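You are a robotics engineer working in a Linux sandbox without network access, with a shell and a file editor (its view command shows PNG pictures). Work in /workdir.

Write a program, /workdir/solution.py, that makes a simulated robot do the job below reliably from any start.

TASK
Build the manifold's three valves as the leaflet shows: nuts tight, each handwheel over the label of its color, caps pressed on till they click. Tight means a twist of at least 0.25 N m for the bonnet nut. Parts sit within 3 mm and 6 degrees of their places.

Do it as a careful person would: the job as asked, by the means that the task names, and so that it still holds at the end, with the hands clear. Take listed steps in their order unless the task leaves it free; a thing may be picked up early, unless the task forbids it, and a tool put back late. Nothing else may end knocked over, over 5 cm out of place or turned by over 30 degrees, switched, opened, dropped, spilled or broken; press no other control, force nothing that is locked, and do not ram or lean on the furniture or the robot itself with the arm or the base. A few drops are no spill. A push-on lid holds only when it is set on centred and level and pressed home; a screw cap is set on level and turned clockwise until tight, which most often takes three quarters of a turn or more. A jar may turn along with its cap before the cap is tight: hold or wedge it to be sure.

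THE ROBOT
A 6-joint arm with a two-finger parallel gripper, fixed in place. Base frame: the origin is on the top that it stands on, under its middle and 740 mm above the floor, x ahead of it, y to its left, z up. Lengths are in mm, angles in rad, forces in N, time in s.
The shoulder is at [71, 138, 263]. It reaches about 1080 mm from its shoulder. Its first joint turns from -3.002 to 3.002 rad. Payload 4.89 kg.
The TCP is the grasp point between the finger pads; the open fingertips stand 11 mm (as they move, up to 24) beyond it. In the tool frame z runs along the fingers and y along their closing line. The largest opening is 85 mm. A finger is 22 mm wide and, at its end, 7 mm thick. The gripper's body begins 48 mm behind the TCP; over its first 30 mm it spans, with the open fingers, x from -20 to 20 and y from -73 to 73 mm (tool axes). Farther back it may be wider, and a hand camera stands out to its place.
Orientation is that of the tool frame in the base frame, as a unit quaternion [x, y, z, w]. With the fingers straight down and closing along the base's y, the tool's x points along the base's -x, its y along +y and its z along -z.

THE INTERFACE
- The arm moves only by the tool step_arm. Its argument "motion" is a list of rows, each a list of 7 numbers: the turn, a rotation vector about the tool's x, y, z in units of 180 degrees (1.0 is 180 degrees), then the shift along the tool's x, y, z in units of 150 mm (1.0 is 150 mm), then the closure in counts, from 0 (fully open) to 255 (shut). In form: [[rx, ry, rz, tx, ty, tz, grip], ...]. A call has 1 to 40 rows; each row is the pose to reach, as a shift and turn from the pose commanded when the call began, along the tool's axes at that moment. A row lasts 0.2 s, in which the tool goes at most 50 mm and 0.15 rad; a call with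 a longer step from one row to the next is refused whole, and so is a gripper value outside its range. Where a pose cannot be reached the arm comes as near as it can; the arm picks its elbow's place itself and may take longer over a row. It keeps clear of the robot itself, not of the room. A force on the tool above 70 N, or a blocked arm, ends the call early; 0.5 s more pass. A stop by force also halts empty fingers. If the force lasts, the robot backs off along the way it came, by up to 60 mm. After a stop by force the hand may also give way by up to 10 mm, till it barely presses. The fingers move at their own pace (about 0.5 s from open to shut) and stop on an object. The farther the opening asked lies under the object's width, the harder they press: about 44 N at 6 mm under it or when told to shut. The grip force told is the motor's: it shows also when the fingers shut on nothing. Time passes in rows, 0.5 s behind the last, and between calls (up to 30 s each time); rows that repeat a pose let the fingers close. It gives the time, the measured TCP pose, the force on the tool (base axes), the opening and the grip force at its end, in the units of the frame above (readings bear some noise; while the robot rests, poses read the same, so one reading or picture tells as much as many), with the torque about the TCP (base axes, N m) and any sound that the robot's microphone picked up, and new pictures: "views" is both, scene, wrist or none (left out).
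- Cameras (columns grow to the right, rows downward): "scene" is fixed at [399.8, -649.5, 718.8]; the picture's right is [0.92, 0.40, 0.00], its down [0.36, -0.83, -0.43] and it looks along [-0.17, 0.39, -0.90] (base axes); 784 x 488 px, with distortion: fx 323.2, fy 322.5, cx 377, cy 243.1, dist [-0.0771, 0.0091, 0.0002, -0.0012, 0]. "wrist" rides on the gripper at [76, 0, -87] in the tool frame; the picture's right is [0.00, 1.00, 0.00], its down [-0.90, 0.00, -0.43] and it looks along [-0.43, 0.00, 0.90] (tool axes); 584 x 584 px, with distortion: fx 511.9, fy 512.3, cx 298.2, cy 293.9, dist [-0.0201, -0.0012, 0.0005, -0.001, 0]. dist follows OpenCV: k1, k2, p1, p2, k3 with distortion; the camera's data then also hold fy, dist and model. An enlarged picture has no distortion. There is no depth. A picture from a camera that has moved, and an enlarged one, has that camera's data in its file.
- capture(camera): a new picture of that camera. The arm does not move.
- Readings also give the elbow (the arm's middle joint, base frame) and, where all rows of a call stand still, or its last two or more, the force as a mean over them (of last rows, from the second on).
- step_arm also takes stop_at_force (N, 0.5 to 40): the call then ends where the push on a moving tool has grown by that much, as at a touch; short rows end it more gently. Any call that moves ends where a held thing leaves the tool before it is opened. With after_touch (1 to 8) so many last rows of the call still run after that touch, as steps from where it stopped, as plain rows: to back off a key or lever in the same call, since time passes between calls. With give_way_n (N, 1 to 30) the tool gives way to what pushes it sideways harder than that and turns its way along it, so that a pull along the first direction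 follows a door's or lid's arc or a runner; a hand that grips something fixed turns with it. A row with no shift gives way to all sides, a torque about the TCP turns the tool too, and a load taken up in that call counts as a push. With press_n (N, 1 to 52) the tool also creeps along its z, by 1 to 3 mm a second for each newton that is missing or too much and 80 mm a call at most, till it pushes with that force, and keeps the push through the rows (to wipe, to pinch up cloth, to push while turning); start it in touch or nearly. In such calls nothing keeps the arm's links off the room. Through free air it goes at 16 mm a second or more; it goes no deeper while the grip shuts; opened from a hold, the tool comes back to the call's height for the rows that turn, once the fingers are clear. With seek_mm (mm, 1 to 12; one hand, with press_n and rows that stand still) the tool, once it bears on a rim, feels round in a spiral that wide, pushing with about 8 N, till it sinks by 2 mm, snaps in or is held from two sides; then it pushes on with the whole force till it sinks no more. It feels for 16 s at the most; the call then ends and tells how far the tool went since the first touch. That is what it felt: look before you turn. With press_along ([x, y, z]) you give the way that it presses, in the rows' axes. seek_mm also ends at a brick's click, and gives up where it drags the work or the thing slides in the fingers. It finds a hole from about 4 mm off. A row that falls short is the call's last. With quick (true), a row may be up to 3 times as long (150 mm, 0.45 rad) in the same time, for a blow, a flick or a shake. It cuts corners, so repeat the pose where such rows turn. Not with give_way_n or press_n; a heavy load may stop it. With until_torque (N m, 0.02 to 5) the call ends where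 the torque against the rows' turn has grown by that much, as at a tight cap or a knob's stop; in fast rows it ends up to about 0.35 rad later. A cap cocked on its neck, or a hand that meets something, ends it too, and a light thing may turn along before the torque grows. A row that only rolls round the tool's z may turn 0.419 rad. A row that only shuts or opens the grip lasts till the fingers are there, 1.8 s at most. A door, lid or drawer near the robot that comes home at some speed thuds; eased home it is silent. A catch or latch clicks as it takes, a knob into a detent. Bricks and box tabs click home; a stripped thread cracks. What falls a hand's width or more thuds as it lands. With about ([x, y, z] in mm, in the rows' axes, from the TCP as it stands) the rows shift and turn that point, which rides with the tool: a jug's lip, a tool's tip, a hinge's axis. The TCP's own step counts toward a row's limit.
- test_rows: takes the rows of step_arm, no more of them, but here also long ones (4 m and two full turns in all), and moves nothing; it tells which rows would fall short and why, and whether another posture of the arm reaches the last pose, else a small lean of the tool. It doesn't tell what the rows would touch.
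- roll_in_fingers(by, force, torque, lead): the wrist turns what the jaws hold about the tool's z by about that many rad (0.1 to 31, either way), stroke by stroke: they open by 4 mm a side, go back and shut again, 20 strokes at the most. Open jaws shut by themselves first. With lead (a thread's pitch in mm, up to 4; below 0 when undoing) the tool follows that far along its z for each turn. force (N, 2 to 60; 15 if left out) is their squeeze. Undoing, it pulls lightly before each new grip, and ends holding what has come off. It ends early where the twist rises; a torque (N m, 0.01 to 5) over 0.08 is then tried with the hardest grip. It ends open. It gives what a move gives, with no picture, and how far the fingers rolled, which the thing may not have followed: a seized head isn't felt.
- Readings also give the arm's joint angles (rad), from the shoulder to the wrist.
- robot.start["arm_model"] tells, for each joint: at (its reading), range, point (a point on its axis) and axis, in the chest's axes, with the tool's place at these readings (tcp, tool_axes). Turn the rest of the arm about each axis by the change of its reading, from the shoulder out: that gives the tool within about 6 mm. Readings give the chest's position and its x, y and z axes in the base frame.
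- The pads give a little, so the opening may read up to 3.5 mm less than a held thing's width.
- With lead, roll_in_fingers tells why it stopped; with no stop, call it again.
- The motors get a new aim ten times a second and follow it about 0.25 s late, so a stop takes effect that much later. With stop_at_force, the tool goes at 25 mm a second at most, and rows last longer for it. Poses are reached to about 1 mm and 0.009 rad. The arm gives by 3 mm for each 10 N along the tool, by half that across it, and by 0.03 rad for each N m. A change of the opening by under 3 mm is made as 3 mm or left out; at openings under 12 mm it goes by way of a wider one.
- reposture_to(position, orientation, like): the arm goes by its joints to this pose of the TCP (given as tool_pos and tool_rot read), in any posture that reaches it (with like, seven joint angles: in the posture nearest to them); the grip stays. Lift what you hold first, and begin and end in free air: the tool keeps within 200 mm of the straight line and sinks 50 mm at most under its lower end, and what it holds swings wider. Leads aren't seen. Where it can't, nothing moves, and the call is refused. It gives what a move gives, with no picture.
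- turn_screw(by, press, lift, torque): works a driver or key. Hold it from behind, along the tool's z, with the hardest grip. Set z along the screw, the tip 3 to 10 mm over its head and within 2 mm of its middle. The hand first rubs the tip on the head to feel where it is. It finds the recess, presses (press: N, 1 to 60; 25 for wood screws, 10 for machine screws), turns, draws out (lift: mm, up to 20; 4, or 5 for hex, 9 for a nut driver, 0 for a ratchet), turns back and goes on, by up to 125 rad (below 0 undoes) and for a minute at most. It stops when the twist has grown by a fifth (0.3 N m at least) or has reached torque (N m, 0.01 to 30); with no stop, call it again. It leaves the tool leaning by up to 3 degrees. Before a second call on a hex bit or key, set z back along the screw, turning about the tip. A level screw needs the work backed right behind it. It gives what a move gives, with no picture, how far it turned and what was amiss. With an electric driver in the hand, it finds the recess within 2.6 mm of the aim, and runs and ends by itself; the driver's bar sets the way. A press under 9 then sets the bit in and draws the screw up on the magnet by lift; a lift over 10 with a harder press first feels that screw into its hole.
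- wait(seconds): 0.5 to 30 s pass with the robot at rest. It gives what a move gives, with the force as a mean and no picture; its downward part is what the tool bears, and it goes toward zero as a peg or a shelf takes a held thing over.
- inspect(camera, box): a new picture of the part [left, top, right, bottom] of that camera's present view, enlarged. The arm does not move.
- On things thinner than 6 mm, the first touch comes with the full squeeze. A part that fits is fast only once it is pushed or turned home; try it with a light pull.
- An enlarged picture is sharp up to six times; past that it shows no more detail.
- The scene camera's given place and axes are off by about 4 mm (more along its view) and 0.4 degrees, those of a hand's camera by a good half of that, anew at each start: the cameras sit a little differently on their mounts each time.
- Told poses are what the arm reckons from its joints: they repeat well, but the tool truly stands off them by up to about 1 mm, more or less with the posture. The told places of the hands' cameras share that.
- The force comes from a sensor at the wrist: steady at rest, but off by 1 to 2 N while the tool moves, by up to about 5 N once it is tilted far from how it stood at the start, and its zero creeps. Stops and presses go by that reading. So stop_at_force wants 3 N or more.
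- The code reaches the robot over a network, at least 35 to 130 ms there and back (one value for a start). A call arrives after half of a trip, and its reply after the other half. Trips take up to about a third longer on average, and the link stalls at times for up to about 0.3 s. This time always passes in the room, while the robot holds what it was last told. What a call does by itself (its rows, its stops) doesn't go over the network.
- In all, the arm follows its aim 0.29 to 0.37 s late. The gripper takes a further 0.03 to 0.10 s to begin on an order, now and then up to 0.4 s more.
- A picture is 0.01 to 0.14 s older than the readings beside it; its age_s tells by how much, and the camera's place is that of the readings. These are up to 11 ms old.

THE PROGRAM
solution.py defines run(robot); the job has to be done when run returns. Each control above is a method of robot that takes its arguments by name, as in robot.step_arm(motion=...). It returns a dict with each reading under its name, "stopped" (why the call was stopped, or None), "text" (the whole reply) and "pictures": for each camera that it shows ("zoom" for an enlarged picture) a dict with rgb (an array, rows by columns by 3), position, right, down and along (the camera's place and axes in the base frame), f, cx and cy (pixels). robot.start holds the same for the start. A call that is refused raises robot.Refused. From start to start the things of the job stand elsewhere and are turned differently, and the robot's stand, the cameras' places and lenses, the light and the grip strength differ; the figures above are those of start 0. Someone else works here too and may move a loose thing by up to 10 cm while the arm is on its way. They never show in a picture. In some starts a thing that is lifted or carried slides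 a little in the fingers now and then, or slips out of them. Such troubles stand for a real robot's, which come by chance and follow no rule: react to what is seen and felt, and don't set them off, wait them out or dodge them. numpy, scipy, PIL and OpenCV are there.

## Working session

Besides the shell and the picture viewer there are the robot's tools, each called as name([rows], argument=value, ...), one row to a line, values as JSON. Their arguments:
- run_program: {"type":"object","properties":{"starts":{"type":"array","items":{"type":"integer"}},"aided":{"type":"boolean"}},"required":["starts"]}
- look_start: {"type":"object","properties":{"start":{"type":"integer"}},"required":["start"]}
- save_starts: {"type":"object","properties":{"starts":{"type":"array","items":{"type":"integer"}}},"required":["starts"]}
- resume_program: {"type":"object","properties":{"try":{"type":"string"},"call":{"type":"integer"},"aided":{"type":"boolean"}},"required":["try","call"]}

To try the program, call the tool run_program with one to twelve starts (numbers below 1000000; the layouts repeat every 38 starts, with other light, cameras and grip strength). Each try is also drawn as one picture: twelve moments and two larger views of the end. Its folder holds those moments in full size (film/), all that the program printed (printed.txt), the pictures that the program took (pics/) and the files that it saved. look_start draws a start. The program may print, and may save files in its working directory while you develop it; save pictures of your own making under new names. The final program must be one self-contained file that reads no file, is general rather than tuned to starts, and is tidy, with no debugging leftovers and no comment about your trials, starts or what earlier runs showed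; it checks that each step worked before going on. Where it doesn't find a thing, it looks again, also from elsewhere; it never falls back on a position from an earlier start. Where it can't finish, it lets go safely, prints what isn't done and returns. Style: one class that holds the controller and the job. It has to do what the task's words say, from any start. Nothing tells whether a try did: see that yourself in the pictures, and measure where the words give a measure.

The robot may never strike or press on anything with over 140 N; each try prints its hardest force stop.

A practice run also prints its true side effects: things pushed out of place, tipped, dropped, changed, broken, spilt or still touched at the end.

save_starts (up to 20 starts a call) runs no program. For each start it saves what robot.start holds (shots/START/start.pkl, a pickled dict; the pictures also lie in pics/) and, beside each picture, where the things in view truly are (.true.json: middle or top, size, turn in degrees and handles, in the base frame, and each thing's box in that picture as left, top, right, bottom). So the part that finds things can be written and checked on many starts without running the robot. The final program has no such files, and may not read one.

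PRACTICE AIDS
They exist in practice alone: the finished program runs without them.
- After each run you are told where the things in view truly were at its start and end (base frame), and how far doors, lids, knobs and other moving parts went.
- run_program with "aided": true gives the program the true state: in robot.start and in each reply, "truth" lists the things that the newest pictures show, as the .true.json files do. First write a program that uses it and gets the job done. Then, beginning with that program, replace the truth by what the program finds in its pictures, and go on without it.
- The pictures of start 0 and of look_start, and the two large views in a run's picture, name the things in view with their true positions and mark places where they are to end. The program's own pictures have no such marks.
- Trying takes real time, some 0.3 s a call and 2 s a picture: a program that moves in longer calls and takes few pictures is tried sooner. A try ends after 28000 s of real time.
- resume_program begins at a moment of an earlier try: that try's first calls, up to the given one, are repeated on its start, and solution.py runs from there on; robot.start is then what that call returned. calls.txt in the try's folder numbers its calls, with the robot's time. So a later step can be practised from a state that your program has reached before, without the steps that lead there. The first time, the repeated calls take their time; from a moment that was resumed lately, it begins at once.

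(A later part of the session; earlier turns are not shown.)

```bash
cd /workdir && cat src/a_head.py src/b_arm.py
```

```text
"""Builds the manifold's three valves in the leaflet's order.

Lengths are in mm, angles in rad, forces in N. A pose is a 4 x 4 matrix in the base frame.
"""
from itertools import islice, permutations, product
from types import SimpleNamespace as Record

import cv2
import numpy as np
from scipy.ndimage import minimum_filter1d
from scipy.optimize import least_squares
from scipy.spatial.transform import Rotation

UP = np.array([0.0, 0.0, 1.0])
COLOURS = ("red", "green", "blue")

# The manifold, in its own frame: origin on the bench under the middle neck, x along the pipe.
PITCH = 95.0
NECK_TOP = 84.0
NECK_RINGS = (11.25, 13.6)
LABEL_Y, LABEL_Z = -44.0, 14.0

# The parts, in the leaflet's order. Heights on a part count from its foot.
#   profile, soft   its section as (radius, height) corners, and which of them show no sharp rim
#   lobes           how far its six lobes stand out
#   rests           the tilts, in degrees, at which it lies still
#   tips            let go at up to this tilt, it settles upright
#   width, band     what the pads close on, and between which heights
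#   hold            the fingertips stay over this height on it
#   entry, on, seat height of its foot where it first meets the valve, where it stays by itself, and at home
#   push            the most that it is pushed with while in the fingers
#   span            the opening for touching its top
SHAPES = {
    "cartridge": Record(
        profile=[(0, 0), (9, 0), (9.9, 1), (10, 4), (10, 6.3), (9.8, 18), (13, 18), (13, 22), (8, 22), (8, 39.1),
                 (7.1, 40), (4.5, 40), (4.5, 56), (3, 56), (3, 63.2), (2.1, 64), (0, 64)],
        soft=(1, 9, 12, 13), lobes=0.0, rests=(0, 86, 104), tips=0.06, width=16.0, band=(22, 40), hold=23.0,
        entry=84.0, on=76.0, seat=66.0, push=40, span=0.0),
    "nut": Record(
        profile=[(16, 0), (19, 0), (19.3, 0.5), (19.3, 15.5), (18.7, 16), (8.85, 16), (8.75, 12), (16, 12)],
        soft=(2, 3, 7), lobes=0.0, rests=(0, 90, 180), tips=0.5, width=39.0, band=(0, 16), hold=2.5,
        entry=130.0, on=85.0, seat=76.0, push=10, span=22.0),
    "cover": Record(
        profile=[(21.8, 0), (24.1, 0), (24.2, 19.6), (22.9, 21.2), (8.85, 22.3), (8.6, 19.2), (21.8, 19)],
        soft=(2, 6), lobes=0.0, rests=(0, 90, 180), tips=0.5, width=48.0, band=(0, 19), hold=2.5,
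        entry=130.0, on=79.0, seat=74.0, push=10, span=22.0),
    "wheel": Record(
        profile=[(5.5, 0), (22.6, 0), (25.3, 1.6), (25.1, 13.4), (20.6, 15.8), (4.8, 15.6), (4.8, 1.1)],
        soft=(), lobes=2.0, rests=(0, 90, 180), tips=0.5, width=52.5, band=(0, 16), hold=2.5,
        entry=130.0, on=116.0, seat=106.0, push=14, span=22.0),
    "cap": Record(
        profile=[(4.05, 0), (9, 0), (9, 13), (6.5, 15.6), (0, 16), (0, 8), (3.2, 8), (3.2, 0.8)],
        soft=(3,), lobes=0.0, rests=(0, 90, 180), tips=0.25, width=18.0, band=(0, 13), hold=3.5,
        entry=130.0, on=126.0, seat=122.0, push=14, span=0.0),
}
for _shape in SHAPES.values():
    _shape.profile = np.array(_shape.profile, float)
    _shape.radius, _shape.height = _shape.profile.max(0) + (_shape.lobes, 0)
NUT_TORQUE = 0.45
GIVE = 0.42  # how far the arm's aim lies past the tool for each newton that it presses with
TONES = {"brass": ("nut", "cartridge"), "grey": ("cover", "cap"), **{colour: ("wheel",) for colour in COLOURS}}

# A leaflet is a folded card: half its width and depth, and its ridge as (back from its middle, height).
CARD, RIDGE = (211.0, 96.0), (52.0, 267.0)
HOLDER, HOLDER_HOLES = (23.0, 86.0, 9.0), (-56.0, 0.0, 56.0)
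PLAN = np.arange(-900.0, 901.0, 3.0)  # the cells of a plan of the bench
LOOKS = ((260, -150), (320, 190), (0, 130), (-320, 170), (-300, -130), (-20, -140))  # round the manifold
LEANS = np.radians(np.arange(-48, 67, 6))  # the hand's lean over the bench; below 0 the camera is underneath

# Ways back from a grasp: (along the fingers, upward, turn about the vertical, turn about the closing line).
STRAIGHT_BACK = [(75, 0, 0, 0), (40, 40, 0, 0), (0, 65, 0, 0), (40, 0, 0, 0), (20, 22, 0, 0), (0, 35, 0, 0)]
TURNING_BACK = [(*shift, yaw, lean) for shift in ((0, 30), (22, 14), (-12, 38))
                for yaw in (-0.25, -0.12, 0, 0.12, 0.25) for lean in (-0.18, 0, 0.18)]
MORE_LOOKS = ((-130, 20), (130, 20), (-460, 10), (-470, 270), (400, 50), (-160, -290), (120, -290), (-430, -290))

# How far the fingertips stand beyond the TCP, by opening.
TIP_REACH = ([0, 16, 32, 42, 52, 65, 85], [24.0, 23.9, 23.1, 22.0, 20.4, 17.4, 10.6])
METRIC = np.array([500.0, 1.0, 1.0, 260.0, 260.0, 100.0])  # mm moved per unit of each number of a posture
MAST = np.array([-81.0, -178.0])


class ValveBuilder:
    """The controller and the job."""

    def __init__(self, robot):
        self.robot = robot
        self.reading = robot.start
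        self.opening = 85.0
        self.measure_arm(robot.start["arm_model"], robot.start["chest position"])
        self.mount = np.linalg.inv(self.pose) @ self.told_place(robot.start["pictures"]["wrist"])
        self.camera = self.mount
        self.wood = {}
        self.frame = None
        self.valves = []
        self.parts = []
        self.floors, self.furniture, self.limits = [], [], []
        self.held = None
        self.heard = ""
        self.leeway = 0.0  # taken off the margins to the robot's own body, which its controller guards anyway
        self.random = np.random.default_rng(0)

    # ------------------------------------------------------------------ geometry

    @staticmethod
    def make_pose(position, axes=np.eye(3)):
        pose = np.zeros(np.broadcast_shapes(np.shape(position)[:-1], np.shape(axes)[:-2]) + (4, 4))
        pose[..., :3, :3], pose[..., :3, 3], pose[..., 3, 3] = axes, position, 1.0
        return pose

    @staticmethod
    def turn(axis, angle):
        return Rotation.from_euler(axis, angle).as_matrix()

    @staticmethod
    def apply(pose, points):
        return np.asarray(points, float) @ pose[:3, :3].T + pose[:3, 3]

    @staticmethod
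    def shifted(pose, shift):
        pose = pose.copy()
        pose[..., :3, 3] += shift
        return pose

    def tool_axes(self, yaw, lean=0.0):
        """Fingers down with the camera toward yaw; a positive lean points them to the camera's side."""
        return self.turn("z", yaw) @ np.diag([1.0, -1.0, -1.0]) @ self.turn("y", lean)

    def on_manifold(self, x, y, z=0.0):
        return self.apply(self.frame, np.stack(np.broadcast_arrays(x, y, z), -1))

    def in_manifold_frame(self, points):
        return self.apply(np.linalg.inv(self.frame), points)

    # ------------------------------------------------------------------ arm model

    def measure_arm(self, model, chest):
        base, _, _, elbow, wrist1, wrist2, wrist3 = np.array(model["point"]) + chest
        across, roll_axis = np.array(model["axis"][1]), np.array(model["axis"][6])
        wrist3 = wrist3 + roll_axis * ((wrist2 - wrist3) @ roll_axis)
        self.base = base
        self.upper_arm = np.linalg.norm(np.cross(elbow - base, across))
        self.forearm = np.linalg.norm(np.cross(wrist1 - elbow, across))
        self.side_offset = (wrist2 - base) @ across
        self.wrist_link = np.linalg.norm(wrist3 - wrist2)
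        self.hand_length = np.linalg.norm(np.array(model["tcp"]) + chest - wrist3)
        self.longest = self.upper_arm + self.forearm - 8.0

    @staticmethod
    def arm_plane(azimuth):
        cos, sin, zero = np.cos(azimuth), np.sin(azimuth), np.zeros_like(azimuth)
        return np.stack([cos, sin, zero], -1), np.stack([-sin, cos, zero], -1)

    def posture(self, pose, flipped=None):
        """Pose to [azimuth, wrist radius, wrist height, pitch, side lean, roll], the wrist flipped or not.

        Straight lines in these numbers stay within reach and within the joints' ranges.
        """
        flipped = self.flipped if flipped is None else flipped
        x, z = pose[..., :3, 0], pose[..., :3, 2]
        wrist = pose[..., :3, 3] - self.hand_length * z - self.base
        radius = np.maximum(np.hypot(wrist[..., 0], wrist[..., 1]), self.side_offset)
        azimuth = np.arctan2(wrist[..., 1], wrist[..., 0]) - np.arcsin(self.side_offset / radius)
        out, across = self.arm_plane(azimuth)
        pitch = np.arctan2((z * out).sum(-1), -z[..., 2]) - np.pi * flipped
        link = np.cos(pitch)[..., None] * out + np.sin(pitch)[..., None] * UP
        wrist = wrist - self.wrist_link * link
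        roll = np.arctan2(-(np.cross(link, x) * z).sum(-1), -(link * x).sum(-1))
        lean = np.arcsin(np.clip((z * across).sum(-1), -1, 1))
        return np.stack([azimuth, (wrist * out).sum(-1), wrist[..., 2], pitch,
                         np.where(flipped, np.pi - lean, lean), roll], -1)

    def links(self, posture):
        """The tool's pose and the arm's joint points for postures."""
        _, radius, height, pitch, lean, roll = np.moveaxis(posture[..., None], -2, 0)
        out, across = self.arm_plane(posture[..., 0])
        link = np.cos(pitch) * out + np.sin(pitch) * UP
        z = np.cos(lean) * (np.sin(pitch) * out - np.cos(pitch) * UP) + np.sin(lean) * across
        x = -np.cos(roll) * link - np.sin(roll) * np.cross(z, link)
        wrist1 = self.base + radius * out + height * UP
        wrist2 = wrist1 + self.side_offset * across
        tcp = wrist2 + self.wrist_link * link + self.hand_length * z
        span = np.maximum(np.hypot(radius, height), 1.0)
        rise = np.arctan2(height, radius) + np.arccos(np.clip(
            (self.upper_arm ** 2 + span ** 2 - self.forearm ** 2) / (2 * self.upper_arm * span), -1, 1))
        elbow = self.base + self.upper_arm * (np.cos(rise) * out + np.sin(rise) * UP)
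        pose = self.make_pose(tcp, np.stack([x, np.cross(z, x), z], -1))
        droop = np.arctan2((elbow - wrist1)[..., 2], ((wrist1 - elbow) * out).sum(-1))
        return Record(pose=pose, elbow=elbow, wrist1=wrist1, wrist2=wrist2, link=link, across=across,
                      bend=np.pi / 2 + droop + pitch[..., 0])

    def in_reach(self, posture, arm):
        azimuth, radius, height, _, lean, roll = np.moveaxis(posture, -1, 0)
        span = np.hypot(radius, height)
        return ((span < self.longest) & (span > 135) & (radius > 40) & (np.abs(azimuth) < 2.9)
                & (arm.bend > -1.08) & (arm.bend < 4.68) & (np.abs(roll) < 2.97)
                & (np.abs(np.pi / 2 - lean) < 2.85) & ((np.abs(np.pi / 2 - lean) > 0.3) | (height > 100)))

    @staticmethod
    def tip_reach(opening):
        return float(np.interp(opening, *TIP_REACH))

    def hand_spheres(self, opening, ignore=()):
        """The hand as spheres [x, y, z, radius] in the tool frame; the first twelve are the fingertips."""
        tip, half = self.tip_reach(opening), opening / 2
        sides = (-1, 1)
        spheres = [(x, s * (half + 3.5), tip - z, 4.5) for s in sides for x in (-7, 0, 7) for z in (4.5, 12)]
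        spheres += [(x, s * (half + 8), tip - z, 8) for s in sides for x in (-4, 4) for z in (24, 36)]
        spheres += [(x, s * (half + 17), tip - 52, 15) for s in sides for x in (-6, 6)]
        spheres += [(0, s * (opening / 8 + 44), -66, 21) for s in sides]
        spheres += [(0, 0, -z, 42) for z in (92, 120, 150, 180, 210, 242, 265)]
        spheres += [(85, 0, -102, 28), (52, 0, -125, 16)]
        if self.held is not None and not any(self.held is other for other in ignore):
            shape = SHAPES[self.held.kind]
            rim = self.circle(shape.radius - 8, 4.0, 8)
            spheres += [(*point, 8) for point in self.apply(self.held.in_hand, rim)]
        return np.array(spheres, float)

    @staticmethod
    def circle(radius, height, count):
        angle = np.linspace(0, 2 * np.pi, count, endpoint=False)
        return np.stack([radius * np.cos(angle), radius * np.sin(angle), np.full(count, height)], -1)

    def block(self, centre, half, rounding=0.0, axes=np.eye(3)):
        """An obstacle: a box whose upright edges are grown by a rounding."""
        return Record(pose=self.make_pose(centre, axes), half=np.array(half, float), rounding=rounding)

    def column(self, foot, radius, height):
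        return self.block([foot[0], foot[1], height / 2], [0, 0, height / 2], radius)

    def by_manifold(self, centre, half):
        return self.block(self.on_manifold(*centre), half, 0.0, self.frame[:3, :3])

    @staticmethod
    def distance(points, block):
        local = np.abs((points - block.pose[:3, 3]) @ block.pose[:3, :3]) - block.half
        flat = np.linalg.norm(np.maximum(local[..., :2], 0), axis=-1)
        flat += np.minimum(local[..., :2].max(-1), 0) - block.rounding
        both = np.stack([flat, local[..., 2]], -1)
        return np.linalg.norm(np.maximum(both, 0), axis=-1) + np.minimum(both.max(-1), 0)

    def obstacles(self, ignore=()):
        return self.floors + self.limits + self.solids(ignore)

    def solids(self, ignore=()):
        """What stands up from the bench and may hide a part."""
        blocks = [self.block([10, -42, 88], [138, 170, 14]), self.column([0, 0], 100, 80), self.column(self.base, 72, 335),
                  self.column(MAST, 26 - self.leeway, 1000), self.column(MAST, 42 - self.leeway, 115)] + self.furniture
        if self.frame is not None:
            blocks += [self.by_manifold((5, 0, 32), (168, 22, 32)), self.by_manifold((0, 22, 28), (PITCH + 8, 22, 28))]
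        for valve in self.valves:
            if not any(valve is other for other in ignore):
                blocks += [self.column(valve.neck, radius, top) for radius, top in valve.outline]
        for part in self.parts:
            if part is not self.held and not any(part is other for other in ignore):
                blocks += self.outline(part)
        return blocks

    def outline(self, part):
        shape = SHAPES[part.kind]
        return [self.block(self.middle(part), [0, 0, shape.height / 2], shape.radius, part.pose[:3, :3])]

    def gap_to_mast(self, arm):
        """Seen from above: how far the arm's links stay from the mast on the robot's plate."""
        forward = (arm.wrist1 - arm.elbow) / self.forearm
        limbs = [(self.base + 138 * arm.across, arm.elbow + 138 * arm.across, 56),
                 (arm.elbow + 35 * arm.across, arm.elbow + 160 * arm.across, 101),
                 (arm.elbow, arm.elbow + 100 * forward, 78), (arm.elbow, arm.wrist1, 56),
                 (arm.wrist1 - 60 * forward, arm.wrist1, 87)]
        gaps = []
        for a, b, radius in limbs:
            limb, mast = (b - a)[..., :2], MAST - a[..., :2]
            part = np.clip((limb * mast).sum(-1) / ((limb * limb).sum(-1) + 1e-9), 0, 1)
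            gaps.append(np.linalg.norm(mast - part[..., None] * limb, axis=-1) - radius)
        return np.min(gaps, 0)

    def clearance(self, postures, opening, ignore=()):
        """For each posture the least gap, up to 40 mm, between the arm and anything known."""
        flat = postures.reshape(-1, 6)
        arm, hand = self.links(flat), self.hand_spheres(opening, ignore)
        hand_points = hand[:, :3] @ np.swapaxes(arm.pose[:, :3, :3], 1, 2) + arm.pose[:, None, :3, 3]
        arm_points = [arm.wrist1 + (arm.elbow - arm.wrist1) * part for part in (0.0, 0.15, 0.3, 0.5)]
        arm_points += [arm.wrist1 + offset * arm.across for offset in (-25, 45, 90)]
        arm_points += [arm.wrist2 + offset * arm.link for offset in (-45, -15, 15, 45)]
        points = np.concatenate([hand_points, np.stack(arm_points, 1)], 1)
        radii = np.r_[hand[:, 3], np.full(len(arm_points), 45.0)]
        lowest = points[..., 2] - radii
        gap = np.minimum(lowest[:, radii > 10].min(1), 40.0)
        gap = np.where(self.in_reach(flat, arm), np.minimum(gap, 2 * (self.gap_to_mast(arm) + self.leeway) + 2), -1000.0)
        for part in (0.0, 0.12, 0.25, 0.4, 0.6):
            centre = self.base + (arm.elbow - self.base) * part + 140 * arm.across
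            gaps = np.linalg.norm(points - centre[:, None], axis=-1) - radii - (68 if part == 0 else 52)
            gap = np.minimum(gap, gaps.min(1))
        for block in self.obstacles(ignore):
            extent = np.abs(block.pose[:3, :3]) @ (block.half + [block.rounding, block.rounding, 0]) + 40
            live = np.flatnonzero(gap > -25)
            near = (np.abs(points[live] - block.pose[:3, 3]) < extent + radii[:, None]).all(-1)
            which, sphere = np.nonzero(near)
            np.minimum.at(gap, live[which], self.distance(points[live[which], sphere], block) - radii[sphere])
        return gap.reshape(postures.shape[:-1])

    # ------------------------------------------------------------------ motion

    @property
    def pose(self):
        return self.make_pose(self.reading["tool_pos"], Rotation.from_quat(self.reading["tool_rot"]).as_matrix())

    @property
    def flipped(self):
        return self.reading["joint angles"][5] < 0

    def rows(self, poses):
        local = np.linalg.inv(self.pose) @ np.array(poses)
        turns = Rotation.from_matrix(local[:, :3, :3]).as_rotvec() / np.pi
        for before, turn in zip(turns, turns[1:]):
            if np.linalg.norm(turn - before) > 1.0:
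                turn -= 2 * turn / np.linalg.norm(turn)
        closure = np.full((len(local), 1), np.clip(255 * (1 - self.opening / 85), 0, 255))
        return np.hstack([turns, local[:, :3, 3] / 150, closure]).tolist()

    def send(self, poses, **options):
        """Moves through the poses; says whether the move ran to its end."""
        self.reading = self.robot.step_arm(motion=self.rows(poses), **options)
        self.heard += "".join(line for line in self.reading["text"].splitlines() if line.startswith("heard"))
        return not self.reading["stopped"] and "out of reach" not in self.reading["text"]

    def between(self, start, goal, shares):
        shares = np.reshape(shares, (-1, 1))
        turn = Rotation.from_matrix(start[:3, :3].T @ goal[:3, :3]).as_rotvec()
        return list(self.make_pose(start[:3, 3] + shares * (goal - start)[:3, 3],
                                   start[:3, :3] @ Rotation.from_rotvec(shares * turn).as_matrix()))

    def line(self, goal, step=44.0, rest=0, **options):
        length = np.linalg.norm((goal - self.pose)[:3, 3])
        turn = Rotation.from_matrix(self.pose[:3, :3].T @ goal[:3, :3]).magnitude()
        count = int(np.ceil(max(min(length / step, 36), turn / 0.13, 1)))
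        return self.send(self.between(self.pose, goal, np.arange(1, count + 1) / count) + [goal] * rest, **options)

    def nudge(self, shift, **options):
        return self.line(self.shifted(self.pose, shift), **options)

    def withdraw(self, goal):
        """Leaves whatever the hand is at in a straight line, gently at first."""
        for _ in range(3):
            length = np.linalg.norm((goal - self.pose)[:3, 3])
            steps = np.r_[1.5, 3, 6, 11, 18, np.arange(26, length, 12)]
            if length < 3 or self.send(self.between(self.pose, goal, np.r_[steps[steps < length] / length, 1])):
                return

    def jaws(self, opening, rest=0):
        self.opening = float(np.clip(opening, 0, 85))
        self.line(self.pose, rest=rest)

    def sample(self, corners, spacing):
        """Postures along straight legs, so close that no step is longer than that part of a row."""
        path = []
        for a, b in zip(corners, corners[1:]):
            poses = self.links(np.linspace(a, b, 21)).pose
            moves = np.linalg.inv(poses[:-1]) @ poses[1:]
            shift = max(np.linalg.norm(moves[:, :3, 3], axis=1).max(), np.abs((b - a) * METRIC).max() / 20) / 44
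            turn = Rotation.from_matrix(moves[:, :3, :3]).magnitude().max() / 0.13
            count = int(np.ceil(20 * max(shift, turn) / spacing - 0.01))
            path += list(np.linspace(a, b, count + 1)[1:])
        return np.array(path or [corners[-1]])

    def room_check(self, ends, margin):
        """A test of postures on a way between two ends: clear by the margin, and over the loose parts."""
        end_gaps, end_tcps = self.clearance(ends, self.opening), self.links(ends).pose[:, :3, 3]
        hand = self.hand_spheres(self.opening)
        tallest = max([self.top_of(part) for part in self.parts if part is not self.held] + [25.0])
        cruise = tallest + 10 + (hand[:, 2] + hand[:, 3]).max()

        def check(postures):
            away = np.linalg.norm((postures[..., None, :] - ends) * METRIC, axis=-1)
            need = np.minimum(margin, (np.clip(end_gaps, -20, None) - 2 + 0.05 * away).min(-1))
            tcp = self.links(postures).pose[..., None, :3, 3]
            aside = np.linalg.norm((tcp - end_tcps)[..., :2], axis=-1)
            floor = np.minimum(cruise, (end_tcps[:, 2] - 8 + 0.3 * aside).min(-1))
            return (self.clearance(postures, self.opening) > need) & (tcp[..., 0, 2] > floor)

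        return check

    def raised(self, posture, height, pull_in):
        posture = posture.copy()
        posture[2] += max(0.0, height - self.links(posture).pose[2, 3])
        posture[1] = min(max(posture[1] - pull_in, min(posture[1], 330.0), 220.0 * (height > 0)),
                         np.sqrt(max((self.longest - 1) ** 2 - posture[2] ** 2, 0.0)))
        return posture

    def routes(self, a, b):
        """Yields free ways between two postures: up, across and down if that will do, else by a search."""
        ends = np.array([a, b])
        check = self.room_check(ends, 25)
        for height, pull_in in product((0, 130, 190, 250, 330, 400), (0, 120)):
            corners = [a, self.raised(a, height, pull_in), self.raised(b, height, pull_in), b]
            if check(self.sample(corners, 0.3)).all():
                yield corners
        for margin in (16, 6):
            check = self.room_check(ends, margin)
            corners = self.search(ends, check)
            if corners:
                yield self.straightened(corners, check)

    def search(self, ends, check):
        """Grows a tree of free postures from each end until the two meet."""
        trees = [Record(nodes=end[None], parents=[None]) for end in ends]
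        spread = np.array([0.5, 250, 250, 0.8, 0.8, 0.7])
        for turn in range(160):
            tree, other = trees[turn % 2], trees[1 - turn % 2]
            aims = self.random.integers(len(other.nodes), size=10)
            near = tree.nodes[self.random.integers(len(tree.nodes), size=25)]
            targets = np.vstack([other.nodes[aims], near + self.random.normal(size=near.shape) * 90 / METRIC,
                                 self.random.uniform(ends.min(0) - spread, ends.max(0) + spread, (15, 6))])
            distances = np.linalg.norm((targets[:, None] - tree.nodes) * METRIC, axis=-1)
            origins, lengths = distances.argmin(1), distances.min(1) + 1e-6
            part = np.minimum(np.arange(1, 13) * 11 / lengths[:, None], 1.0)[..., None]
            tried = tree.nodes[origins, None] * (1 - part) + targets[:, None] * part
            steps = check(tried).cumprod(1).sum(1)
            for index, aim in enumerate(aims):
                if steps[index] and part[index, steps[index] - 1] == 1.0:
                    way = self.branch(tree, origins[index])[::-1] + self.branch(other, aim)
                    return way[::-1] if turn % 2 else way
            grown = np.flatnonzero(steps)
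            tree.nodes = np.vstack([tree.nodes, tried[grown, steps[grown] - 1]])
            tree.parents += list(origins[grown])
        return None

    @staticmethod
    def branch(tree, index):
        way = []
        while index is not None:
            way.append(tree.nodes[index])
            index = tree.parents[index]
        return way

    def straightened(self, corners, check):
        way, index = [corners[0]], 0
        while index < len(corners) - 1:
            index = next((ahead for ahead in range(len(corners) - 1, index + 1, -1)
                          if check(self.sample([corners[index], corners[ahead]], 0.2)).all()), index + 1)
            way.append(corners[index])
        return way

    @staticmethod
    def depth(kind, upright):
        """How far a part reaches below its foot when its axis has this upward component."""
        radius, height = SHAPES[kind].profile.T
        upright = np.asarray(upright)[..., None]
        return (radius * np.sqrt(np.clip(1 - upright ** 2, 0, 1)) - height * upright).max(-1)

    def top_of(self, part):
        return part.pose[2, 3] + self.depth(part.kind, -part.pose[2, 2])

    @staticmethod
    def middle(part):
        return part.pose[:3, 3] + part.pose[:3, 2] * SHAPES[part.kind].height / 2

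    def would_reach(self, corners, then):
        for spacing in (2.0, 3.0, 4.5, 7.0):
            poses = list(self.links(self.sample(corners, spacing)).pose) + list(then)
            if len(poses) <= 40:
                try:
                    return "would fall short" not in self.robot.test_rows(motion=self.rows(poses))
                except self.robot.Refused:
                    return False
        return False

    def follow(self, corners, **options):
        """Moves along the way, slowly and guarded where room is short; says whether it got to the end."""
        path = self.sample(corners, 0.2)
        gaps = minimum_filter1d(self.clearance(path, self.opening), 11)
        ticks = np.cumsum(np.ceil(4 / np.clip(gaps / 32, 0.2, 1)).astype(int))
        keep = np.diff(ticks // 20, prepend=0) > 0
        keep[-1] = True
        poses, gaps = list(self.links(path[keep]).pose), gaps[keep]
        for first in range(0, len(poses), 18):
            chunk, guard = poses[first:first + 18], {"stop_at_force": 14} if gaps[first:first + 18].min() < 10 else {}
            if first + 18 >= len(poses):
                return self.send(chunk + chunk[-1:], **guard, **options)
            if not self.send(chunk, **guard):
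                return False

    def travel(self, goal, then=(), **options):
        """Goes to a posture from which the poses in `then` can be reached; says whether it did."""
        for corners in islice(self.routes(self.posture(self.pose), goal), 3):
            if self.would_reach(corners, then):
                return self.follow(corners, **options)
        return False
```

```bash
cd /workdir && cat src/c_cam.py src/d_fit.py
```

```text
    # ------------------------------------------------------------------ pictures

    def told_place(self, picture):
        axes = np.stack([picture[name] for name in ("right", "down", "along")], -1)
        return self.make_pose(picture["position"], Rotation.from_matrix(axes).as_matrix())

    def shot(self, picture, camera="wrist"):
        """A picture with its camera model. The wrist camera is placed from the tool, as calibrated."""
        lens = np.array([[picture["f"], 0, picture["cx"]], [0, picture.get("fy", picture["f"]), picture["cy"]],
                         [0, 0, 1.0]])
        shot = Record(camera=camera, pose=self.told_place(picture), lens=lens, rgb=picture["rgb"].astype(np.float32),
                      dist=np.array(picture.get("dist", np.zeros(5)), float), tones=None, edges={},
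                      opening=self.reading["width"])
        if camera == "wrist":
            shot.tool = self.make_pose(self.reading["tool_pos"], shot.pose[:3, :3] @ self.mount[:3, :3].T)
            shot.pose = shot.tool @ self.camera
        return shot

    def view(self):
        """The wrist camera's picture from where the arm stands."""
        picture = self.reading.get("pictures", {}).get("wrist")
        if picture is None:
            picture = self.robot.capture(camera="wrist")["pictures"]["wrist"]
        return self.shot(picture)

    def lens_now(self):
        """The wrist camera's model where the arm stands."""
        model = self.shot(self.robot.start["pictures"]["wrist"])
        model.pose = self.pose @ self.camera
        return model

    def close_up(self, point, radius):
        """An enlarged wrist picture of a ball round that point."""
        model = self.lens_now()
        size = model.rgb.shape[0]
        half = np.clip(radius * model.lens[0, 0] / np.linalg.norm(point - model.pose[:3, 3]), 49, size / 2)
        u, v = np.clip(self.project(model, point), half, size - half)
        box = [int(u - half), int(v - half), int(u + half), int(v + half)]
        return self.shot(self.robot.inspect(camera="wrist", box=box)["pictures"]["zoom"])

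    @staticmethod
    def project(shot, points):
        local = (np.asarray(points, float) - shot.pose[:3, 3]) @ shot.pose[:3, :3]
        x, y = np.moveaxis(local[..., :2] / np.maximum(local[..., 2:], 1.0), -1, 0)
        k1, k2, p1, p2, k3 = shot.dist
        r2 = np.minimum(x * x + y * y, 3.0)
        gain = 1 + r2 * (k1 + r2 * (k2 + r2 * k3))
        x, y = x * gain + 2 * p1 * x * y + p2 * (r2 + 2 * x * x), y * gain + p1 * (r2 + 2 * y * y) + 2 * p2 * x * y
        return np.stack([x, y], -1) * np.diag(shot.lens)[:2] + shot.lens[:2, 2]

    @staticmethod
    def at_height(shot, pixels, height):
        flat = cv2.undistortPoints(np.asarray(pixels, float).reshape(-1, 1, 2), shot.lens, shot.dist)[:, 0]
        rays = np.c_[flat, np.ones(len(flat))] @ shot.pose[:3, :3].T
        return shot.pose[:3, 3] + rays * (height - shot.pose[2, 3]) / np.minimum(rays[:, 2:], -0.05)

    def lookup(self, shot, image, points):
        """The image's values where the points show; NaN outside the picture."""
        pixels = self.project(shot, points).astype(np.float32)
        flat = pixels.reshape(-1, 2)
        grid = np.resize(flat, (len(flat) // 1000 + 1, 1000, 2))
        values = cv2.remap(image, grid, None, cv2.INTER_LINEAR, borderValue=(np.nan,) * 4)
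        return values.reshape(-1, *image.shape[2:])[:len(flat)].reshape(pixels.shape[:-1] + image.shape[2:])

    def tones(self, shot):
        """Per-pixel likeness (0 to 1) to the materials on the bench, judged against the bench's wood."""
        if shot.tones is None:
            level = np.log(cv2.GaussianBlur(shot.rgb, (0, 0), 0.8) + 5.0)
            warm, cool = level[..., 0] - level[..., 1], level[..., 2] - level[..., 1]
            woody = (warm > 0.03) & (warm < 0.55) & (cool < -0.1) & (cool > -0.75) & (level[..., 1] > 3.2)
            if woody.mean() > 0.25 or shot.camera not in self.wood:
                self.wood[shot.camera] = [np.median(channel[woody]) for channel in (warm, cool, level[..., 1])]
            warm, cool, light = [a - b for a, b in zip((warm, cool, level[..., 1]), self.wood[shot.camera])]
            ramp = self.ramp
            shot.tones = {
                "red": ramp(warm, 0.3, 0.5) * ramp(cool, -0.1, 0.1),
                "green": ramp(-warm, 0.5, 0.7) * ramp(-cool, -0.55, -0.35),
                "blue": ramp(cool, 0.6, 0.8) * ramp(-warm, 0.45, 0.6),
                "brass": ramp(-cool, 0.15, 0.35) * ramp(warm, -0.25, -0.15),
                "grey": ramp(cool - warm, 0.2, 0.4) * ramp(-warm, -0.05, 0.05) * ramp(warm, -0.6, -0.45)
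                * ramp(-cool, -0.85, -0.7),
            }
            shot.warm, shot.cool, shot.light = warm, cool, light
        return shot.tones

    @staticmethod
    def ramp(values, low, high):
        return np.clip((values - low) / (high - low), 0, 1).astype(np.float32)

    # ------------------------------------------------------------------ finding the manifold

    def label_blobs(self, shot):
        blobs = []
        for colour in COLOURS:
            mask = cv2.morphologyEx((self.tones(shot)[colour] > 0.5).astype(np.uint8), cv2.MORPH_CLOSE, np.ones((3, 3)))
            for contour in cv2.findContours(mask, cv2.RETR_EXTERNAL, cv2.CHAIN_APPROX_SIMPLE)[0]:
                if len(contour) >= 4:
                    points = self.at_height(shot, contour[:, 0], LABEL_Z)[:, :2]
                    centre, size, _ = cv2.minAreaRect(points.astype(np.float32))
                    if 22 < max(size) < 100 and 5 < min(size) < 42:
                        blobs.append(np.array(centre))
        return blobs

    def match_manifold(self, shot):
        """The best row of three labels with a brass pipe behind it: (score, frame, colours)."""
        tones = self.tones(shot)
        patch = np.array(list(product(np.linspace(-32, 32, 9), (-9, 9), [LABEL_Z]))) + [0, LABEL_Y, 0]
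        labels = np.array([patch + [x, 0, 0] for x in (-PITCH, 0, PITCH)])
        pipe = np.array(list(product(np.linspace(-130, 130, 27), (-6, 0, 6), [45])))
        best = (0.0, None, None)
        for a, b in permutations(self.label_blobs(shot), 2):
            length = np.linalg.norm(b - a)
            for first, second in ((-1, 1), (-1, 0), (0, 1)):
                if abs(length - (second - first) * PITCH) > 22:
                    continue
                frame = self.make_pose([0, 0, 0], self.turn("z", np.arctan2(*(b - a)[::-1])))
                frame[:2, 3] = (a + b) / 2 - self.apply(frame, [(first + second) * PITCH / 2, LABEL_Y, 0])[:2]
                seen = {colour: np.nan_to_num(self.lookup(shot, tones[colour], self.apply(frame, labels))).mean(1)
                        for colour in COLOURS}
                brass = np.nan_to_num(self.lookup(shot, tones["brass"], self.apply(frame, pipe))).mean()
                for order in permutations(COLOURS):
                    score = np.mean([seen[colour][i] for i, colour in enumerate(order)]) * min(1.0, brass / 0.6)
                    if score > best[0]:
                        best = (score, frame, order)
        return best

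    def look_at(self, point, distance=500.0):
        """Takes a wrist picture that has the point near its middle; None if the arm can't get there."""
        yaw, lean, away = np.array(list(product(np.radians(np.arange(0, 360, 15)), np.radians([-12, 0, 12, 25, 45, 62]),
                                                (distance, 0.85 * distance)))).T
        axes = self.tool_axes(yaw, lean)
        sight = axes @ self.camera[:3, 2]
        camera = point - sight * away[:, None]
        postures = self.posture(self.make_pose(camera - axes @ self.camera[:3, 3], axes), False)
        gaps = self.clearance(postures, self.opening)
        line = point - sight[:, None] * away[:, None, None] * np.linspace(0.25, 1, 12)[:, None]
        hidden = np.min([self.distance(line, block).min(1) for block in self.solids(self.parts + self.valves)], 0)
        cost = (2 * (40 - gaps) + np.clip(40 - hidden, 0, None) + 120 * (1 + sight[:, 2]) + 0.1 * (distance - away)
                + 0.03 * np.linalg.norm((postures - self.posture(self.pose)) * METRIC, axis=1))
        for index in [index for index in np.argsort(cost) if gaps[index] > 15][:3]:
            if self.travel(postures[index], views="wrist"):
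                return self.view()
        return None

    def find_manifold(self):
        score, frame, _ = self.match_manifold(self.shot(self.robot.start["pictures"]["scene"], "scene"))
        hints = [frame[:3, 3]] if score > 0.25 else []
        facing = self.posture(self.pose)[0]
        sweep = sorted(np.radians(np.arange(-90, 91, 36)), key=lambda azimuth: abs(azimuth - facing))
        hints += [self.base + self.apply(self.make_pose([0, 0, 0], self.turn("z", a)), [480, 0, 0]) for a in sweep]
        for hint in hints:
            for _ in range(2):
                shot = self.look_at(hint)
                if shot is None:
                    break
                score, frame, colours = self.match_manifold(shot)
                if score > 0.7:
                    self.set_manifold(frame, colours)
                    return shot
                if score < 0.25:
                    break
                hint = frame[:3, 3]
        raise RuntimeError("the manifold was not found")

    def set_manifold(self, frame, colours):
        self.frame = frame
        self.valves = [Record(colour=colour, neck=self.on_manifold(x, 0, NECK_TOP), outline=[(19, NECK_TOP)], done=[])
                       for x, colour in zip((-PITCH, 0, PITCH), colours)]

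    # ------------------------------------------------------------------ fitting outlines to pictures

    @staticmethod
    def edges(shot, blur):
        """The picture's edges as a field of doubled angles; faint and strong edges count nearly alike."""
        if blur in shot.edges:
            return shot.edges[blur]
        level = np.log(cv2.GaussianBlur(shot.rgb, (0, 0), blur) + 10)
        dx, dy = (cv2.Sobel(level, cv2.CV_32F, *order) * blur / 8 for order in ((1, 0), (0, 1)))
        xx, yy, xy = ((a * b).sum(2) for a, b in ((dx, dx), (dy, dy), (dx, dy)))
        strength = np.sqrt(xx + yy) + 1e-6
        peak = cv2.dilate(strength, np.ones((2 * int(1.3 * blur + 0.5) + 1,) * 2))
        shot.edges[blur] = np.stack([xx - yy, 2 * xy], -1) / (strength * (peak + 0.03))[..., None]
        return shot.edges[blur]

    def matcher(self, shot, lines, pose, blur):
        """A function that scores (up to 1) how well lines, [point, tangent] each, show at poses near this one."""
        points = self.apply(pose, lines[:, 0])
        tangent = self.project(shot, points + lines[:, 1] @ pose[:3, :3].T) - self.project(shot, points)
        angle = 2 * np.arctan2(tangent[:, 1], tangent[:, 0])
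        wanted = -np.stack([np.cos(angle), np.sin(angle)], -1)
        scale = shot.lens[0, 0] / np.linalg.norm(pose[:3, 3] - shot.pose[:3, 3])
        field = self.edges(shot, 0.9 * 1.4 ** max(0, round(np.log(blur * scale / 0.9) / np.log(1.4))))

        def score(poses):
            placed = lines[:, 0] @ np.swapaxes(poses[:, :3, :3], 1, 2) + poses[:, None, :3, 3]
            return np.nan_to_num(self.lookup(shot, field, placed) * wanted).sum(-1).mean(-1)

        return score

    @staticmethod
    def grid(spans, counts):
        return np.array(list(product(*[np.linspace(-span, span, count) for span, count in zip(spans, counts)])))

    def climb(self, score, start, steps, rounds=5):
        """The nearby top of a function that scores many parameter sets at once: (parameters, score)."""
        best, pattern = np.array(start, float), self.grid(steps, [5 if len(steps) < 4 else 3] * len(steps))
        for shrink in 0.6 ** np.arange(rounds):
            scores = score(best + shrink * pattern)
            best = best + shrink * pattern[scores.argmax()]
        return best, scores.max()

    def ring_lines(self, radius, height, count):
        points = self.circle(radius, height, count)
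        return np.stack([points, np.cross(UP, points) / radius], 1)

    # ------------------------------------------------------------------ necks and camera calibration

    def find_neck(self, shot, guess, doubt):
        """The middle of a neck's top ring as this one picture shows it, or None."""
        lines = np.vstack([self.ring_lines(radius, 0.0, 60) for radius in NECK_RINGS])
        score = self.matcher(shot, lines, self.make_pose(guess), 0.4)
        tried = guess + self.grid((11, 11, 0), (56, 56, 1))
        start = tried[score(self.make_pose(tried)).argmax()]
        score = self.matcher(shot, lines, self.make_pose(start), 0.2)
        sight = (start - shot.pose[:3, 3]) / np.linalg.norm(start - shot.pose[:3, 3])
        axes = np.array([shot.pose[:3, 0], shot.pose[:3, 1], sight])
        shift, quality = self.climb(lambda shifts: score(self.make_pose(start + shifts @ axes)), [0, 0, 0], (0.5, 0.5, doubt), 7)
        return start + shift @ axes if quality > 0.4 else None

    def measure_necks(self):
        """Rolls the hand over each neck; the necks' seeming motion tells how the camera really sits."""
        shots = []
        plan = [(1, 210, -1.55), (1, 210, 1.55), (1, 120, 1.55), (1, 120, -1.55),
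                (0, 120, -1.55), (0, 120, 1.55), (2, 120, 1.55), (2, 120, -1.55)]
        for below, height, roll in plan:
            postures = self.upright_postures([*self.valves[below].neck[:2], height], roll)
            posture = next((posture for posture in postures if self.travel(posture)), None)
            if posture is None:
                continue
            self.line(self.links(posture).pose, rest=1)
            for index, valve in enumerate(self.valves):
                if index == below or height > 200 and np.abs(self.project(self.lens_now(), valve.neck) - 292).max() < 262:
                    shots.append((index, self.close_up(valve.neck, 27)))
        for doubt in (3.0, 0.5):
            sightings = []
            for index, shot in shots:
                shot.pose = shot.tool @ self.camera
                seen = self.find_neck(shot, self.valves[index].neck, doubt)
                if seen is not None:
                    sightings.append((index, shot.tool, self.apply(np.linalg.inv(shot.pose), seen)))
            self.calibrate(sightings)

    def upright_postures(self, position, roll):
        """Free postures with the fingers straight down at that point, nearest to that roll first."""
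        poses = self.make_pose(position, self.tool_axes(np.radians(np.arange(0, 360, 20))))
        postures = self.posture(np.concatenate([poses, poses]), np.repeat([False, True], len(poses)))
        flipped, gaps = postures[:, 4] > np.pi / 2, self.clearance(postures, self.opening)
        turned = np.abs(np.angle(np.exp(1j * (postures[:, 5] + np.pi * flipped - roll))))
        return [postures[index] for index in np.argsort(turned + 0.8 * flipped) if gaps[index] > 8][:2]

    def calibrate(self, sightings):
        """Finds the camera's place on the hand and the necks' places that agree with all sightings."""
        if len(sightings) < 5 or len({index for index, _, _ in sightings}) < 3:
            raise RuntimeError("the valves' necks could not be measured")
        guesses = np.array([[*valve.neck[:2], NECK_TOP] for valve in self.valves])

        def unpack(numbers):
            camera = self.mount @ self.make_pose(numbers[:3], Rotation.from_rotvec(numbers[3:6] / 300).as_matrix())
            return camera, guesses + np.c_[numbers[7:].reshape(3, 2), np.full(3, numbers[6])]

        def misfit(numbers):
            camera, necks = unpack(numbers)
            errors = [numbers[:7] / [2, 2, 4, 1.3, 1.3, 1.3, 0.5], (necks[0] + necks[2] - 2 * necks[1])[:2] / 0.3,
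                      [(np.linalg.norm(necks[2] - necks[0]) - 2 * PITCH) / 0.15]]
            for index, tool, seen in sightings:
                local = self.apply(np.linalg.inv(tool @ camera), necks[index])
                errors.append((local[:2] * seen[2] / local[2] - seen[:2]) / 0.15)
                errors.append([(local[2] - seen[2]) / (0.015 * seen[2])])
            return np.concatenate(errors)

        result = least_squares(misfit, np.zeros(13), loss="soft_l1", f_scale=2.0)
        self.note("calibration", result.x, result.fun[7:])
        self.camera, necks = unpack(result.x)
        self.note("necks", necks)
        along = necks[2] - necks[0]
        self.frame = self.make_pose([*necks[1, :2], 0.0], self.turn("z", np.arctan2(along[1], along[0])))
        for valve, neck in zip(self.valves, necks):
            valve.neck = neck
```

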